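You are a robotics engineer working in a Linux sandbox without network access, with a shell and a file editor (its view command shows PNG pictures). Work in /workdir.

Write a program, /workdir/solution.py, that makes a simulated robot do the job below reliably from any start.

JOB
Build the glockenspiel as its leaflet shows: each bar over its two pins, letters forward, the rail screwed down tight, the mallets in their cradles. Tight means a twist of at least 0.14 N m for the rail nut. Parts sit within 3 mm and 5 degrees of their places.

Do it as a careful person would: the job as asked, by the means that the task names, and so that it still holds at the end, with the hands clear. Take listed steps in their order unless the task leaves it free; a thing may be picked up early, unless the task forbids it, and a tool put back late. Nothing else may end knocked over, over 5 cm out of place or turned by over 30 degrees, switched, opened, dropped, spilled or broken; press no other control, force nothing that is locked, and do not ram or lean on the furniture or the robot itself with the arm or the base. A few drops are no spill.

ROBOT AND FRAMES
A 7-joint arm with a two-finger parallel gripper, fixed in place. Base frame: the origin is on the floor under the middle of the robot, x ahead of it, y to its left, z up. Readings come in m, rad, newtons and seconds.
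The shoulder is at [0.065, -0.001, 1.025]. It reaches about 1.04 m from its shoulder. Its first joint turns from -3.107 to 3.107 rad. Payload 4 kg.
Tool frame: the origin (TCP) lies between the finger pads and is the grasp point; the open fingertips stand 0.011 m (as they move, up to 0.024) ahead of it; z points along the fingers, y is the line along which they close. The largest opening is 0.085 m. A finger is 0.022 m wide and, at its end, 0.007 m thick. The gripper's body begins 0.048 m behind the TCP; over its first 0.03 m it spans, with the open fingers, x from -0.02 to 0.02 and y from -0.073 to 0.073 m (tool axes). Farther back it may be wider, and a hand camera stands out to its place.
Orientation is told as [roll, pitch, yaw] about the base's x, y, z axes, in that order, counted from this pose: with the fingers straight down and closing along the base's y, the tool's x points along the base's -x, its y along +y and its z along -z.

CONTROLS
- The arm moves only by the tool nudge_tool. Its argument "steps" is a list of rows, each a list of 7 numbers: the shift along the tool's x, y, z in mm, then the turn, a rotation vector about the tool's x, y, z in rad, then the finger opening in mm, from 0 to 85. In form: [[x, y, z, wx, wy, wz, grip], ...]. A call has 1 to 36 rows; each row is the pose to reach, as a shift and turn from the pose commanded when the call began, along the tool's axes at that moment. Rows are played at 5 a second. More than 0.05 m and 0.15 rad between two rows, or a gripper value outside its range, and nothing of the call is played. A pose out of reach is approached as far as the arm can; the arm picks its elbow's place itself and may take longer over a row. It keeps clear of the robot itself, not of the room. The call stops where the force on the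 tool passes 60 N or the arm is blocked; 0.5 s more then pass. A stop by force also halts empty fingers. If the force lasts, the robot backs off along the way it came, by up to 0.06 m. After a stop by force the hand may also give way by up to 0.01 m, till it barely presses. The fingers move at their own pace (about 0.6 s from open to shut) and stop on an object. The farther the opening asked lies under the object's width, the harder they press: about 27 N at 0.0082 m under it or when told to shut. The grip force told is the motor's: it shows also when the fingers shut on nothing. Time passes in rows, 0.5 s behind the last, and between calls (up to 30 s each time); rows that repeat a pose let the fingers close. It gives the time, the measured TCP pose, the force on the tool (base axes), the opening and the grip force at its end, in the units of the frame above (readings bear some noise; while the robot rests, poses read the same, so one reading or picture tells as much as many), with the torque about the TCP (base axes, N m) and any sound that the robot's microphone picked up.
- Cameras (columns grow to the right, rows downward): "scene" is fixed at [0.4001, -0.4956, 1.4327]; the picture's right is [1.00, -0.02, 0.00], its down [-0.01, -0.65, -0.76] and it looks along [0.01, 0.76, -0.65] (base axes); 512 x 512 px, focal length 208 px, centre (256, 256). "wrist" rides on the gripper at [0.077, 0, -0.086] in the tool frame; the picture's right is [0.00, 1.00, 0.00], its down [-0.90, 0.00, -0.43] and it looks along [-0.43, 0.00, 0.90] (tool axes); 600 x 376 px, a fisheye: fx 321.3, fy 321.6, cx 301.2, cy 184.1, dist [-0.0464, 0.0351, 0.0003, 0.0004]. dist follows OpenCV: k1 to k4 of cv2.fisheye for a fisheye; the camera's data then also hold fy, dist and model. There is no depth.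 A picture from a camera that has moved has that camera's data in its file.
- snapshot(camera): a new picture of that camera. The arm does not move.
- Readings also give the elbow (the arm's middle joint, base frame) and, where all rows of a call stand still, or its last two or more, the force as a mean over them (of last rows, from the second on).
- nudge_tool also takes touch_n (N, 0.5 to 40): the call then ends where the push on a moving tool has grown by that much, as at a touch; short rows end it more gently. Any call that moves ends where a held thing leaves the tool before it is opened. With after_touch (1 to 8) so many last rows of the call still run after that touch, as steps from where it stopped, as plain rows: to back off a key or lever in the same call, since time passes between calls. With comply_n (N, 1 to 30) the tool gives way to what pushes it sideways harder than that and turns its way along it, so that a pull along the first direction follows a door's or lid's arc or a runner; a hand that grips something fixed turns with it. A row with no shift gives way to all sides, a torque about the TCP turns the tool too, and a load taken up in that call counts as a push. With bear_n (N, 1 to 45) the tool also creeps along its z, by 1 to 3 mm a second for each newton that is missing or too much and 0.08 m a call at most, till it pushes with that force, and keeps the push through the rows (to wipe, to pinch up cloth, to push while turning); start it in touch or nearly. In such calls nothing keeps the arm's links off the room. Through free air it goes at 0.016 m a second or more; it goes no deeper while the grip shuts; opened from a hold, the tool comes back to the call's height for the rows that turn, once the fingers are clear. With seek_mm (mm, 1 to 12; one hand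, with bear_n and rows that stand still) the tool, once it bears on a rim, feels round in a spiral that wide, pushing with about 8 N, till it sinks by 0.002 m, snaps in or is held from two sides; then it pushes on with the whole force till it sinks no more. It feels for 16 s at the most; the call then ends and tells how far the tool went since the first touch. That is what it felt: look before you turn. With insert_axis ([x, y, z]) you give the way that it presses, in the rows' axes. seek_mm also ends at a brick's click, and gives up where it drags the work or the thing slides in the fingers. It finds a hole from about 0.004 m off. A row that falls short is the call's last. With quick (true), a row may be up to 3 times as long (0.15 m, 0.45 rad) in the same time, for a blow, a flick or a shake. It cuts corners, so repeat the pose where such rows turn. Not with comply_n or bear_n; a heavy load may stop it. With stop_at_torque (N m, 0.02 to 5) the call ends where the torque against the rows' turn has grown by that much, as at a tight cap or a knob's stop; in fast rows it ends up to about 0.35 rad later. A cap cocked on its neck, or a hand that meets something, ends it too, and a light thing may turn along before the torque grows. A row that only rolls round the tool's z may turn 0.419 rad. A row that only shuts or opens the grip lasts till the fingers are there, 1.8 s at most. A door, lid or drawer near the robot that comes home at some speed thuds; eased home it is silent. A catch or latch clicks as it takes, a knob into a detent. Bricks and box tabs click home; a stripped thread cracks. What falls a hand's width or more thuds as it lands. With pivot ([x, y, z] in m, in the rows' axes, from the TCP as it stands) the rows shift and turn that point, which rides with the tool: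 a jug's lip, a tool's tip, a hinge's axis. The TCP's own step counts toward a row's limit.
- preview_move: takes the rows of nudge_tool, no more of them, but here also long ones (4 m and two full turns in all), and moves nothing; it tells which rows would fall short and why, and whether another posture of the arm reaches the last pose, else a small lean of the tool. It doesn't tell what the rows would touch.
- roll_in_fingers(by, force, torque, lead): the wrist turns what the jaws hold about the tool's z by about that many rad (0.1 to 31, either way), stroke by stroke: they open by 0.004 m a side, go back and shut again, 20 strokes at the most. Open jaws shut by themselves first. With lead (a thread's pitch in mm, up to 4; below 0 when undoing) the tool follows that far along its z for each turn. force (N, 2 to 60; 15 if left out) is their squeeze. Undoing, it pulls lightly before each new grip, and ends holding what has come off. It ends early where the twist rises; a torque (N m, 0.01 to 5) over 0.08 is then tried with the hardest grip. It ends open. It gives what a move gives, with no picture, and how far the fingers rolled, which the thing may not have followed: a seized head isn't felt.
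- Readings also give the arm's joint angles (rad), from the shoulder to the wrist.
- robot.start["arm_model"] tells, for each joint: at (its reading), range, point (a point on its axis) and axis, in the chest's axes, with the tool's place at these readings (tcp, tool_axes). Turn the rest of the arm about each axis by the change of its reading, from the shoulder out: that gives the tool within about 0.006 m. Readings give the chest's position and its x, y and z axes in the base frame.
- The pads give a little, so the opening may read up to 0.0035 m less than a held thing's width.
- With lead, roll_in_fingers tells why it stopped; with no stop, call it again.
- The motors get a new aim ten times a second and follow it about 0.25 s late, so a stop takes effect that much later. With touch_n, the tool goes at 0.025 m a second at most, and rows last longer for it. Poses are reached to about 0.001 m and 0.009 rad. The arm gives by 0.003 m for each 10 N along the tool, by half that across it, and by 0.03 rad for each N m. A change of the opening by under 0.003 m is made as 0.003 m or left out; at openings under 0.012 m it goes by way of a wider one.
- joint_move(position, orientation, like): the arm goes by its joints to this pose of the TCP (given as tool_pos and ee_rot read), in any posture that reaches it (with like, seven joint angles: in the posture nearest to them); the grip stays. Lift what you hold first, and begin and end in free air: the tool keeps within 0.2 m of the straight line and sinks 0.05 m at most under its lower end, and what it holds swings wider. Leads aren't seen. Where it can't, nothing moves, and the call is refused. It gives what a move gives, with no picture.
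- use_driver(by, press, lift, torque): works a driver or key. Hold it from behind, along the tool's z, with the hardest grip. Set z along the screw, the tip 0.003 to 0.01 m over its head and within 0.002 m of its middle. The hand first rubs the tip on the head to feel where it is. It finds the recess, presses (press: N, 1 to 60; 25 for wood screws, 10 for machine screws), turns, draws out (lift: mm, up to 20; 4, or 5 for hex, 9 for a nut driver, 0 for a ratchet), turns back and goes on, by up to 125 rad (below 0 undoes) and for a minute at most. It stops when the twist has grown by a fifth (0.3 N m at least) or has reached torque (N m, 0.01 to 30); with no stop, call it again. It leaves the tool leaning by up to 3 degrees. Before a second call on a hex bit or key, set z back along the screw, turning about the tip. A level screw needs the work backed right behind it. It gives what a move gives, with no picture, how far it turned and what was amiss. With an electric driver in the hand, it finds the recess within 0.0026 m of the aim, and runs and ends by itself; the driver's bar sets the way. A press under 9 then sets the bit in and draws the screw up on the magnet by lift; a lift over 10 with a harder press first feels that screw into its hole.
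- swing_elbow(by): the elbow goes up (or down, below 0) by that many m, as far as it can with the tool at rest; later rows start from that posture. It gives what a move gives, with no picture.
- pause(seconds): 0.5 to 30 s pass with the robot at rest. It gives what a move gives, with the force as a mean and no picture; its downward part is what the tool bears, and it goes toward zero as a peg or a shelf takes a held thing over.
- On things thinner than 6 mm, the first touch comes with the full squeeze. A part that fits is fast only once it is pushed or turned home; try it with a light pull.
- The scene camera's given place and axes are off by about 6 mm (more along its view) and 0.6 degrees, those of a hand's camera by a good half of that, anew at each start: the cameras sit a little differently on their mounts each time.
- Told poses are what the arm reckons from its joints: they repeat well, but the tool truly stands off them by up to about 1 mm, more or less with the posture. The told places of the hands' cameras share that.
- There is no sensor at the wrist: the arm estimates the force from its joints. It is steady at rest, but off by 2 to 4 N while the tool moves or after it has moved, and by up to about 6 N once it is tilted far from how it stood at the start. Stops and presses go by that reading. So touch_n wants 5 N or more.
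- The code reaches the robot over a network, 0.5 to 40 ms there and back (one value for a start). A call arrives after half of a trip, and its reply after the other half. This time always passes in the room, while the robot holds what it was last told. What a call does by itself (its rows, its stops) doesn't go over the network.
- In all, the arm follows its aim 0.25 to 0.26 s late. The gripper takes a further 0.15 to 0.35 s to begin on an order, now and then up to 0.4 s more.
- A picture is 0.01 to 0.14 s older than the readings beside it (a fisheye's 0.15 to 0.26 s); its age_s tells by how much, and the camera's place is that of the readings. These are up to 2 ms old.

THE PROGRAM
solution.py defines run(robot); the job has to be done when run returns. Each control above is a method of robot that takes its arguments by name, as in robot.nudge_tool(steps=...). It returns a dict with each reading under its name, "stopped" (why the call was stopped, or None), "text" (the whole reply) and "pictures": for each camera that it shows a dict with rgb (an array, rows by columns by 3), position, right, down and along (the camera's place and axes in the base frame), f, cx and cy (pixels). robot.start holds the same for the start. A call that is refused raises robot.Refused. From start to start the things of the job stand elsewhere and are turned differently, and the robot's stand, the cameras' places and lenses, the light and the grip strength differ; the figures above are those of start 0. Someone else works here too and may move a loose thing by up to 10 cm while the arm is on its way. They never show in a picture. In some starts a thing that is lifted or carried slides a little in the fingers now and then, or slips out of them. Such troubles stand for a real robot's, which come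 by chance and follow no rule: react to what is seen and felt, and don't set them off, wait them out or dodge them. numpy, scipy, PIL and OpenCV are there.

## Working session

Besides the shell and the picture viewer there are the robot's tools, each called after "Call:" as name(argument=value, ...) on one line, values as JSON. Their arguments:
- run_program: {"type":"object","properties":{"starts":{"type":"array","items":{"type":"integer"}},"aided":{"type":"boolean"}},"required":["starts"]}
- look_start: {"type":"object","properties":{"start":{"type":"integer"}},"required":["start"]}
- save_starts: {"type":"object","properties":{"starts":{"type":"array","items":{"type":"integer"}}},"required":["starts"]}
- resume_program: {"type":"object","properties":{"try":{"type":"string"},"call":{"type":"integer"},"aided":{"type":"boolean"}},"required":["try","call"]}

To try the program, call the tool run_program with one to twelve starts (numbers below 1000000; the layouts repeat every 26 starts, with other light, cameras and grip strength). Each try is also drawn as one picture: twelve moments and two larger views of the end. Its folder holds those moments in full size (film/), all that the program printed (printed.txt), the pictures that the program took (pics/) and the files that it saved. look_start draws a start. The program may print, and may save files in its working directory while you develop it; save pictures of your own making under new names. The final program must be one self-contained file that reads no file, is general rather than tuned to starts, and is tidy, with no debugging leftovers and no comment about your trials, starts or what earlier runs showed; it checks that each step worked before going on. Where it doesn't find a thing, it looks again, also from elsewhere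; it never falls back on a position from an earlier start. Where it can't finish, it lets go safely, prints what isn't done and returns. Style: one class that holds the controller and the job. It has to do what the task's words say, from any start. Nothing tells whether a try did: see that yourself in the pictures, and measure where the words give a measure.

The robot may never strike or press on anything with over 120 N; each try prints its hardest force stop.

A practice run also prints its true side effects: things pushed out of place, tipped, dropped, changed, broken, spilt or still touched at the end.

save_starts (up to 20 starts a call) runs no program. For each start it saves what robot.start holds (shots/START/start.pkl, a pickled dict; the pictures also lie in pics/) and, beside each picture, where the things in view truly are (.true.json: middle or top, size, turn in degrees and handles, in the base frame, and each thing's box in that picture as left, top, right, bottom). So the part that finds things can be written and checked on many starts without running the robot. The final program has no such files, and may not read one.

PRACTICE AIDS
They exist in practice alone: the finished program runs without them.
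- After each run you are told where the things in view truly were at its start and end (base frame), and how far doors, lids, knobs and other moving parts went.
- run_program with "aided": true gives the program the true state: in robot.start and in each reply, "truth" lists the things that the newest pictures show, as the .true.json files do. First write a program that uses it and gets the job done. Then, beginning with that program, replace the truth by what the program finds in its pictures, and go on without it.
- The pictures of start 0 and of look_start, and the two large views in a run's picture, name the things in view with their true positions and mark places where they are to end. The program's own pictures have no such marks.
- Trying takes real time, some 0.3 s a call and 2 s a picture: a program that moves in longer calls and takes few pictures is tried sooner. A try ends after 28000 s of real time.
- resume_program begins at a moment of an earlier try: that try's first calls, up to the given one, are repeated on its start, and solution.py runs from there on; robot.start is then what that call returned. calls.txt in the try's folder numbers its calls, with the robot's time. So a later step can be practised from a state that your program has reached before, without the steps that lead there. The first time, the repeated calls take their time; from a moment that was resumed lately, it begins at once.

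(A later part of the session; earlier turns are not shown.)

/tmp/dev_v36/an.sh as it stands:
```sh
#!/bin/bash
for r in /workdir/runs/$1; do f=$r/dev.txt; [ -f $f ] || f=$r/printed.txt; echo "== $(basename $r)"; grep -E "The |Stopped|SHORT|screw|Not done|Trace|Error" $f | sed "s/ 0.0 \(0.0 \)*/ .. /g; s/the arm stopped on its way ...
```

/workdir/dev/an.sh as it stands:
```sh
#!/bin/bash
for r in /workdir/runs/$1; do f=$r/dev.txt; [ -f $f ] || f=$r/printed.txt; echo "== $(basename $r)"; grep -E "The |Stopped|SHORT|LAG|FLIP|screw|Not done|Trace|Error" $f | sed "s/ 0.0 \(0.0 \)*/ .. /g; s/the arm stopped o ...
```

Call:
run_program(starts=[68,69,70,71,72,73], aided=true)

```text
start 68: the program ran to its end; ended at 2162 s after 1370 calls; force stops 0; side effects: none; picture: runs/054_start68/film.png
truly, at the start (base frame, m): glockenspiel frame middle [0.644, 0.369, 0.756], turned -44.0 degrees; tone bar middle [0.39, 0.521, 0.742], turned -46.0 degrees; tone bar middle [0.855, 0.016, 0.742], turned -43.0 degrees; tone bar middle [0.741, 0.123, 0.742], turned -43.0 degrees; tone bar middle [0.318, 0.596, 0.742], turned -46.0 degrees; tone bar middle [0.779, 0.087, 0.742], turned -43.0 degrees; tone bar middle [0.426, 0.483, 0.742], turned -46.0 degrees; tone bar middle [0.817, 0.052, 0.742], turned -43.0 degrees; tone bar middle [0.354, 0.558, 0.742], turned -46.0 degrees; keeper rail middle [0.527, 0.207, 0.729], turned -48.0 degrees; mallet middle [0.504, 0.662, 0.744], turned -46.0 degrees; mallet middle [0.924, 0.198, 0.744], turned -43.0 degrees; rail nut middle [0.492, 0.558, 0.736], turned -128.0 degrees; rail nut middle [0.558, 0.255, 0.731], turned 65.0 degrees; parts rest middle [0.415, 0.581, 0.738], turned -46.0 degrees
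truly, at the end (base frame, m): glockenspiel frame middle [0.629, 0.354, 0.756], turned -52.0 degrees; tone bar middle [0.583, 0.456, 0.759], turned -52.0 degrees; tone bar middle [0.604, 0.432, 0.759], turned -53.0 degrees; tone bar middle [0.624, 0.409, 0.759], turned -52.0 degrees; tone bar middle [0.644, 0.385, 0.759], turned -52.0 degrees; tone bar middle [0.665, 0.363, 0.759], turned -52.0 degrees; tone bar middle [0.686, 0.339, 0.759], turned -52.0 degrees; tone bar middle [0.706, 0.316, 0.759], turned -52.0 degrees; tone bar middle [0.726, 0.292, 0.759], turned -52.0 degrees; keeper rail middle [0.682, 0.395, 0.772], turned -52.0 degrees; mallet middle [0.56, 0.294, 0.751], turned -52.0 degrees; mallet middle [0.58, 0.311, 0.751], turned -52.0 degrees; rail nut middle [0.594, 0.51, 0.782], turned -151.0 degrees; rail nut middle [0.772, 0.279, 0.782], turned 9.0 degrees; parts rest middle [0.415, 0.581, 0.738], turned -46.0 degrees; glockenspiel leaflet middle [0.853, 0.5, 0.858], turned -46.0 degrees
truly, parts that move: c six piano key turns from 0 (shut) to 3 (open) degrees: -0 at the start, -0 to -0 on the way, -0 at the end
left []

start 69: the program ran to its end; ended at 3258 s after 2217 calls; force stops 0; side effects: none; picture: runs/054_start69/film.png
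truly, at the start (base frame, m): glockenspiel frame middle [0.605, 0.253, 0.756], turned -40.0 degrees; tone bar middle [0.33, 0.364, 0.742], turned -45.0 degrees; tone bar middle [0.812, -0.076, 0.742], turned -49.0 degrees; tone bar middle [0.71, 0.042, 0.742], turned -49.0 degrees; tone bar middle [0.257, 0.438, 0.742], turned -45.0 degrees; tone bar middle [0.744, 0.003, 0.742], turned -49.0 degrees; tone bar middle [0.367, 0.327, 0.742], turned -45.0 degrees; tone bar middle [0.778, -0.037, 0.742], turned -49.0 degrees; tone bar middle [0.294, 0.401, 0.742], turned -45.0 degrees; keeper rail middle [0.505, 0.127, 0.729], turned -44.0 degrees; mallet middle [0.442, 0.508, 0.744], turned -45.0 degrees; mallet middle [0.9, 0.098, 0.744], turned -49.0 degrees; rail nut middle [0.243, 0.492, 0.731], turned 164.0 degrees; rail nut middle [0.485, 0.082, 0.731], turned -136.0 degrees; parts rest middle [0.354, 0.425, 0.738], turned -45.0 degrees; c six piano key middle [0.121, 0.64, 0.794], turned to -0.0 degrees (shut 0.0, open 3.0)
truly, at the end (base frame, m): glockenspiel frame middle [0.602, 0.253, 0.756], turned -42.0 degrees; tone bar middle [0.537, 0.344, 0.759], turned -42.0 degrees; tone bar middle [0.562, 0.325, 0.759], turned -42.0 degrees; tone bar middle [0.587, 0.307, 0.759], turned -41.0 degrees; tone bar middle [0.611, 0.287, 0.759], turned -41.0 degrees; tone bar middle [0.635, 0.268, 0.759], turned -42.0 degrees; tone bar middle [0.66, 0.249, 0.759], turned -42.0 degrees; tone bar middle [0.684, 0.23, 0.759], turned -42.0 degrees; tone bar middle [0.708, 0.21, 0.759], turned -42.0 degrees; keeper rail middle [0.647, 0.303, 0.772], turned -42.0 degrees; mallet middle [0.544, 0.182, 0.751], turned -41.0 degrees; mallet middle [0.561, 0.201, 0.751],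 turned -42.0 degrees; rail nut middle [0.537, 0.4, 0.782], turned 108.0 degrees; rail nut middle [0.756, 0.206, 0.782], turned -13.0 degrees; parts rest middle [0.354, 0.425, 0.738], turned -45.0 degrees; parts rest middle [0.807, 0.023, 0.738], turned -49.0 degrees
truly, parts that move: c six piano key turns from 0 (shut) to 3 (open) degrees: -0 at the start, -0 to -0 on the way, -0 at the end; a sharp five piano key turns from 0 (shut) to 3 (open) degrees: -0 at the start, -0 to -0 on the way, -0 at the end; b five piano key turns from 0 (shut) to 3 (open) degrees: -0 at the start, -0 to -0 on the way, -0 at the end
left []

start 70: the program ran to its end; ended at 773 s after 407 calls; force stops 0; side effects: none; picture: runs/054_start70/film.png
truly, at the start (base frame, m): glockenspiel frame middle [0.55, 0.362, 0.756], turned -42.0 degrees; tone bar middle [0.311, 0.496, 0.742], turned -45.0 degrees; tone bar middle [0.76, 0.058, 0.742], turned -48.0 degrees; tone bar middle [0.655, 0.173, 0.742], turned -48.0 degrees; tone bar middle [0.237, 0.569, 0.742], turned -45.0 degrees; tone bar middle [0.69, 0.135, 0.742], turned -48.0 degrees; tone bar middle [0.347, 0.459, 0.742], turned -45.0 degrees; tone bar middle [0.725, 0.096, 0.742], turned -48.0 degrees; tone bar middle [0.274, 0.532, 0.742], turned -45.0 degrees; keeper rail middle [0.431, 0.256, 0.729], turned -42.0 degrees; mallet middle [0.422, 0.639, 0.744], turned -45.0 degrees; mallet middle [0.844, 0.234, 0.744], turned -48.0 degrees; rail nut middle [0.434, 0.518, 0.736], turned 57.0 degrees; patch lead middle [0.828, -0.108, 0.728]; parts rest middle [0.752, 0.156, 0.738], turned -48.0 degrees
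truly, at the end (base frame, m): glockenspiel frame middle [0.55, 0.362, 0.756], turned -42.0 degrees; tone bar middle [0.488, 0.454, 0.759], turned -42.0 degrees; tone bar middle [0.512, 0.435, 0.759], turned -42.0 degrees; tone bar middle [0.537, 0.416, 0.759], turned -42.0 degrees; tone bar middle [0.56, 0.395, 0.759], turned -42.0 degrees; tone bar middle [0.584, 0.376, 0.759], turned -42.0 degrees; tone bar middle [0.609, 0.358, 0.759], turned -42.0 degrees; tone bar middle [0.632, 0.338, 0.759], turned -42.0 degrees; tone bar middle [0.404, 0.46, 0.727], turned -42.0 degrees; keeper rail middle [0.431, 0.256, 0.729], turned -42.0 degrees; mallet middle [0.422, 0.639, 0.744], turned -45.0 degrees; mallet middle [0.844, 0.234, 0.744], turned -48.0 degrees; rail nut middle [0.435, 0.519, 0.736], turned 60.0 degrees; rail nut middle [0.84, 0.161, 0.736], turned 151.0 degrees; parts rest middle [0.335, 0.556, 0.738], turned -45.0 degrees; glockenspiel leaflet middle [0.76, 0.552, 0.858], turned -44.0 degrees
truly, parts that move: c six piano key turns from 0 (shut) to 3 (open) degrees: -0 at the start, -0 to -0 on the way, -0 at the end; a sharp five piano key turns from 0 (shut) to 3 (open) degrees: -0 at the start, -0 to -0 on the way, -0 at the end; b five piano key turns from 0 (shut) to 3 (open) degrees: -0 at the start, -0 to -0 on the way, -0 at the end
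left ['pink bar', 'rail', 'left nut', 'right nut', 'rear mallet', 'front mallet']

start 71: the program ran to its end; ended at 1256 s after 710 calls; force stops 0; side effects: none; picture: runs/054_start71/film.png
truly, at the start (base frame, m): glockenspiel frame middle [0.559, 0.28, 0.756], turned -45.0 degrees; tone bar middle [0.29, 0.402, 0.742], turned -41.0 degrees; tone bar middle [0.731, -0.059, 0.742], turned -45.0 degrees; tone bar middle [0.62, 0.05, 0.742], turned -45.0 degrees; tone bar middle [0.211, 0.47, 0.742], turned -41.0 degrees; tone bar middle [0.657, 0.014, 0.742], turned -45.0 degrees; tone bar middle [0.329, 0.368, 0.742], turned -41.0 degrees; tone bar middle [0.694, -0.023, 0.742], turned -45.0 degrees; tone bar middle [0.25, 0.436, 0.742], turned -41.0 degrees; keeper rail middle [0.421, 0.079, 0.729], turned 136.0 degrees; mallet middle [0.391, 0.553, 0.744], turned -41.0 degrees; mallet middle [0.805, 0.122, 0.744], turned -45.0 degrees; rail nut middle [0.396, 0.148, 0.731], turned -91.0 degrees; rail nut middle [0.873, 0.211, 0.731], turned -42.0 degrees; parts rest middle [0.309, 0.464, 0.738], turned -41.0 degrees; glockenspiel leaflet middle [0.744, 0.421, 0.858], turned -43.0 degrees
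truly, at the end (base frame, m): glockenspiel frame middle [0.559, 0.28, 0.756], turned -45.0 degrees; tone bar middle [0.5, 0.376, 0.759], turned -45.0 degrees; tone bar middle [0.524, 0.355, 0.759], turned -45.0 degrees; tone bar middle [0.548, 0.335, 0.759], turned -44.0 degrees; tone bar middle [0.571, 0.314, 0.759], turned -45.0 degrees; tone bar middle [0.594, 0.293, 0.759], turned -44.0 degrees; tone bar middle [0.617, 0.273, 0.759], turned -44.0 degrees; tone bar middle [0.641, 0.253, 0.759], turned -45.0 degrees; tone bar middle [0.663, 0.232, 0.759], turned -44.0 degrees; keeper rail middle [0.606, 0.328, 0.772], turned 135.0 degrees; mallet middle [0.391, 0.553, 0.744], turned -41.0 degrees; mallet middle [0.806, 0.119, 0.744], turned -44.0 degrees; parts rest middle [0.309, 0.464, 0.738], turned -41.0 degrees
truly, parts that move: c six piano key turns from 0 (shut) to 3 (open) degrees: -0 at the start, -0 to -0 on the way, -0 at the end; a sharp five piano key turns from 0 (shut) to 3 (open) degrees: -0 at the start, -0 to -0 on the way, -0 at the end; b five piano key turns from 0 (shut) to 3 (open) degrees: -0 at the start, -0 to -0 on the way, -0 at the end; f sharp five piano key turns from 0 (shut) to 3 (open) degrees: -0 at the start, -0 to -0 on the way, -0 at the end; g sharp five piano key turns from 0 (shut) to 3 (open) degrees: -0 at the start, -0 to -0 on the way, -0 at the end; a five piano key turns from 0 (shut) to 3 (open) degrees: -0 at the start, -0 to -0 on the way, -0 at the end
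left ['right nut', 'rear mallet', 'front mallet']

start 72: the program ran to its end; ended at 474 s after 305 calls; force stops 0; side effects: none; picture: runs/054_start72/film.png
truly, at the start (base frame, m): glockenspiel frame middle [0.557, 0.355, 0.756], turned -50.0 degrees; tone bar middle [0.289, 0.479, 0.742], turned -42.0 degrees; tone bar middle [0.774, 0.041, 0.742], turned -46.0 degrees; tone bar middle [0.665, 0.152, 0.742], turned -46.0 degrees; tone bar middle [0.212, 0.549, 0.742], turned -42.0 degrees; tone bar middle [0.701, 0.115, 0.742], turned -46.0 degrees; tone bar middle [0.328, 0.444, 0.742], turned -42.0 degrees; tone bar middle [0.738, 0.078, 0.742], turned -46.0 degrees; tone bar middle [0.251, 0.514, 0.742], turned -42.0 degrees; keeper rail middle [0.422, 0.235, 0.729], turned -45.0 degrees; mallet middle [0.394, 0.627, 0.744], turned -42.0 degrees; mallet middle [0.851, 0.22, 0.744], turned -46.0 degrees; rail nut middle [0.529, 0.67, 0.731], turned -74.0 degrees; rail nut middle [0.627, 0.021, 0.731], turned -51.0 degrees; parts rest middle [0.31, 0.541, 0.738], turned -42.0 degrees
truly, at the end (base frame, m): glockenspiel frame middle [0.557, 0.355, 0.756], turned -50.0 degrees; tone bar middle [0.507, 0.455, 0.759], turned -50.0 degrees; tone bar middle [0.529, 0.432, 0.759], turned -50.0 degrees; tone bar middle [0.55, 0.41, 0.759], turned -49.0 degrees; tone bar middle [0.571, 0.386, 0.759], turned -50.0 degrees; tone bar middle [0.593, 0.364, 0.759], turned -50.0 degrees; tone bar middle [0.603, 0.35, 0.767], turned -50.0 degrees; tone bar middle [0.635, 0.319, 0.759], turned -50.0 degrees; tone bar middle [0.657, 0.296, 0.759], turned -50.0 degrees; keeper rail middle [0.422, 0.235, 0.729], turned -45.0 degrees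; mallet middle [0.394, 0.627, 0.744], turned -42.0 degrees; mallet middle [0.851, 0.22, 0.744], turned -46.0 degrees; rail nut middle [0.529, 0.67, 0.731], turned -74.0 degrees; rail nut middle [0.627, 0.021, 0.731], turned -51.0 degrees; glockenspiel leaflet middle [0.772, 0.53, 0.858], turned -47.0 degrees; parts rest middle [0.762, 0.139, 0.738], turned -46.0 degrees
truly, parts that move: b five piano key turns from 0 (shut) to 3 (open) degrees: -0 at the start, -0 to -0 on the way, -0 at the end; c six piano key turns from 0 (shut) to 3 (open) degrees: -0 at the start, -0 to -0 on the way, -0 at the end
left ['blue bar', 'rail', 'left nut', 'right nut', 'rear mallet', 'front mallet']

start 73: the program ran to its end; ended at 291 s after 187 calls; force stops 0; side effects: none; picture: runs/054_start73/film.png
truly, at the start (base frame, m): glockenspiel frame middle [0.563, 0.285, 0.756], turned -42.0 degrees; tone bar middle [0.306, 0.444, 0.742], turned -44.0 degrees; tone bar middle [0.833, -0.012, 0.742], turned -46.0 degrees; tone bar middle [0.725, 0.099, 0.742], turned -46.0 degrees; tone bar middle [0.232, 0.517, 0.742], turned -44.0 degrees; tone bar middle [0.761, 0.062, 0.742], turned -46.0 degrees; tone bar middle [0.344, 0.408, 0.742], turned -44.0 degrees; tone bar middle [0.797, 0.025, 0.742], turned -46.0 degrees; tone bar middle [0.269, 0.481, 0.742], turned -44.0 degrees; keeper rail middle [0.473, 0.147, 0.729], turned -44.0 degrees; mallet middle [0.416, 0.589, 0.744], turned -44.0 degrees; mallet middle [0.911, 0.167, 0.744], turned -46.0 degrees; rail nut middle [0.436, 0.436, 0.731], turned -13.0 degrees
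truly, at the end (base frame, m): glockenspiel frame middle [0.563, 0.285, 0.756], turned -42.0 degrees; tone bar middle [0.428, 0.411, 0.727], turned -52.0 degrees; tone bar middle [0.833, -0.012, 0.742], turned -46.0 degrees; tone bar middle [0.725, 0.099, 0.742], turned -46.0 degrees; tone bar middle [0.232, 0.517, 0.742], turned -44.0 degrees; tone bar middle [0.761, 0.062, 0.742], turned -46.0 degrees; tone bar middle [0.344, 0.408, 0.742], turned -44.0 degrees; tone bar middle [0.797, 0.025, 0.742], turned -46.0 degrees; tone bar middle [0.269, 0.481, 0.742], turned -44.0 degrees; keeper rail middle [0.473, 0.147, 0.729], turned -44.0 degrees; mallet middle [0.416, 0.589, 0.744], turned -44.0 degrees; mallet middle [0.911, 0.167, 0.744], turned -46.0 degrees; rail nut middle [0.43, 0.447, 0.731], turned -9.0 degrees; rail nut middle [0.794, 0.261, 0.731], turned -153.0 degrees; glockenspiel leaflet middle [0.749, 0.483, 0.858], turned -45.0 degrees; parts rest middle [0.33, 0.506, 0.738], turned -44.0 degrees
truly, parts that move: c six piano key turns from 0 (shut) to 3 (open) degrees: -0 at the start, -0 to -0 on the way, -0 at the end; b five piano key turns from 0 (shut) to 3 (open) degrees: -0 at the start, -0 to -0 on the way, -0 at the end
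left ['red bar', 'orange bar', 'yellow bar', 'green bar', 'teal bar', 'blue bar', 'purple bar', 'pink bar', 'rail', 'left nut', 'right nut', 'rear mallet', 'front mallet']
```

```bash
cd /workdir/dev; ./an.sh '054_*' 100 | grep -v "TEST DROP\|LAG"
```

```text
== 054_start68
94|21 The orange bar: stopped in row 13: the held thing left the tool
242|51 The blue bar: stopped in row 5: the held thing left the tool
374|79 The pink bar: it is not where it was.
560|119 The pink bar: the fingers met something on their way down.
585|124 The pink bar: the fingers did not close on it.
608|129 The pink bar: the fingers met something on their way down.
631|134 The pink bar: the fingers did not close on it.
677|144 The pink bar: the fingers met something on their way down.
701|149 The pink bar: the fingers did not close on it.
748|159 The pink bar: the fingers met something on their way down.
770|164 The pink bar: the fingers did not close on it.
794|169 The pink bar: the fingers met something on their way down.
816|174 The pink bar: the fingers did not close on it.
1427|224    screw 1.8 7.4 .. -0.2 .. 0.9 -0.5S -1.1 -0.4S -0.9S
1808|243 The right nut: the stroke ended early: stopped in row 4: the held thing left the tool
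1861|247 The right nut: the fingers did not close on it.
1910|251 The right nut: the stroke ended early: stopped in row 4: the held thing left the tool
1952|255    screw 1.6 1.0 -0.9S -0.4S -0.9S -0.9S
2098|278 SHORT [0.0065 0.0208] [ 0.52  0.92 -0.18  1.37  0.2   0.85 -0.2 ] 0.573 []
2098|278 The front mallet: there was no room for the fingers.
2101|278 SHORT [0.0088 0.0199] [ 0.52  0.84 -0.2   1.33  0.18  0.99 -0.18] 0.581 []
2162|291 The glockenspiel is built.
== 054_start69
213|44 The blue bar: stopped in row 5: the held thing left the tool
280|55 The blue bar: there was no room for the fingers.
971|118    screw 2.2 10.9 .. -0.3 .. -1.6 -1.6 -1.6 -1.3 -1.3 -1.3 -1.3 -1.3 -1.3 -1.3 -1.3 -1.0 -1.
972|118 The left nut: it is not yet tight on the rail.
1190|122    screw 2.2 10.2 -1.0 -1.0 -1.0 -1.0 -1.0 -1.0 -1.0 -1.0 -1.0 -1.0 -1.0 -1.0 -1.0 -1.0 -1.
1277|141 The right nut: it slides over the thread this way up.
1338|151 The right nut: stopped in row 19: the held thing left the tool
1816|169    screw 1.8 10.9 .. -1.3 -1.3 -1.3 .. -1.3 .. -1.3 .. -1.3 .. -1.3 .. -1.3 -0.3 -1.6 -1.6 
1818|169 The right nut: it is not yet tight on the rail.
2089|173    screw 1.8 10.9 -1.3 -1.3 -1.3 -1.3 -1.3 -1.3 -1.3 -1.3 -1.3 -1.3 -1.3 -1.3 -1.3 -1.3 -1.
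2090|173 The right nut: it is not yet tight on the rail.
2366|177    screw 1.8 10.9 -1.3 -1.0 -1.0 -1.3 -1.0 -1.3 -1.0 -1.0 -1.0 -1.0 -1.0 -1.3 -1.0 -1.3 -1.
2367|177 The right nut: it is not yet tight on the rail.
2641|181    screw 1.8 10.9 -1.0 -1.0 -1.0 -1.0 -1.0 -1.0 -1.0 -1.0 -1.0 -1.0 -1.0 -1.0 -1.0 -1.0 -1.
2643|181 The right nut: it is not yet tight on the rail.
2915|185    screw 1.8 10.9 -1.0 -1.0 -1.0 -1.0 -1.0 -1.0 -1.0 -1.0 -1.0 -1.0 -1.0 -1.0 -1.0 -1.0 -1.
2916|185 The right nut: it is not yet tight on the rail.
3085|189    screw 1.8 6.0 -1.0 -1.0 -1.0 -1.0 -1.0 -1.0 -1.0 -1.0 -1.0 -1.0 -1.0 -1.0 -1.0 -1.0 -1.0
3258|221 The glockenspiel is built.
== 054_start70
293|64 The pink bar: there was no room for the fingers.
770|156 Stopped: the pink bar could not be fitted.
773|156 Not done: pink bar, rail, left nut, right nut, rear mallet, front mallet.
== 054_start71
120|23 The red bar: there was no room for the fingers.
914|109    screw 2.2 7.4 .. -0.4 .. 1.0 0.0S 0.3S 0.3S
1240|188 Stopped: the right nut is not to be seen.
1256|188 Not done: right nut, rear mallet, front mallet.
== 054_start72
469|100 Stopped: the bars do not stay in their places.
474|100 Not done: blue bar, rail, left nut, right nut, rear mallet, front mallet.
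== 054_start73
287|83 Stopped: the red bar is not to be seen.
291|83 Not done: red bar, orange bar, yellow bar, green bar, teal bar, blue bar, purple bar, pink ba
```

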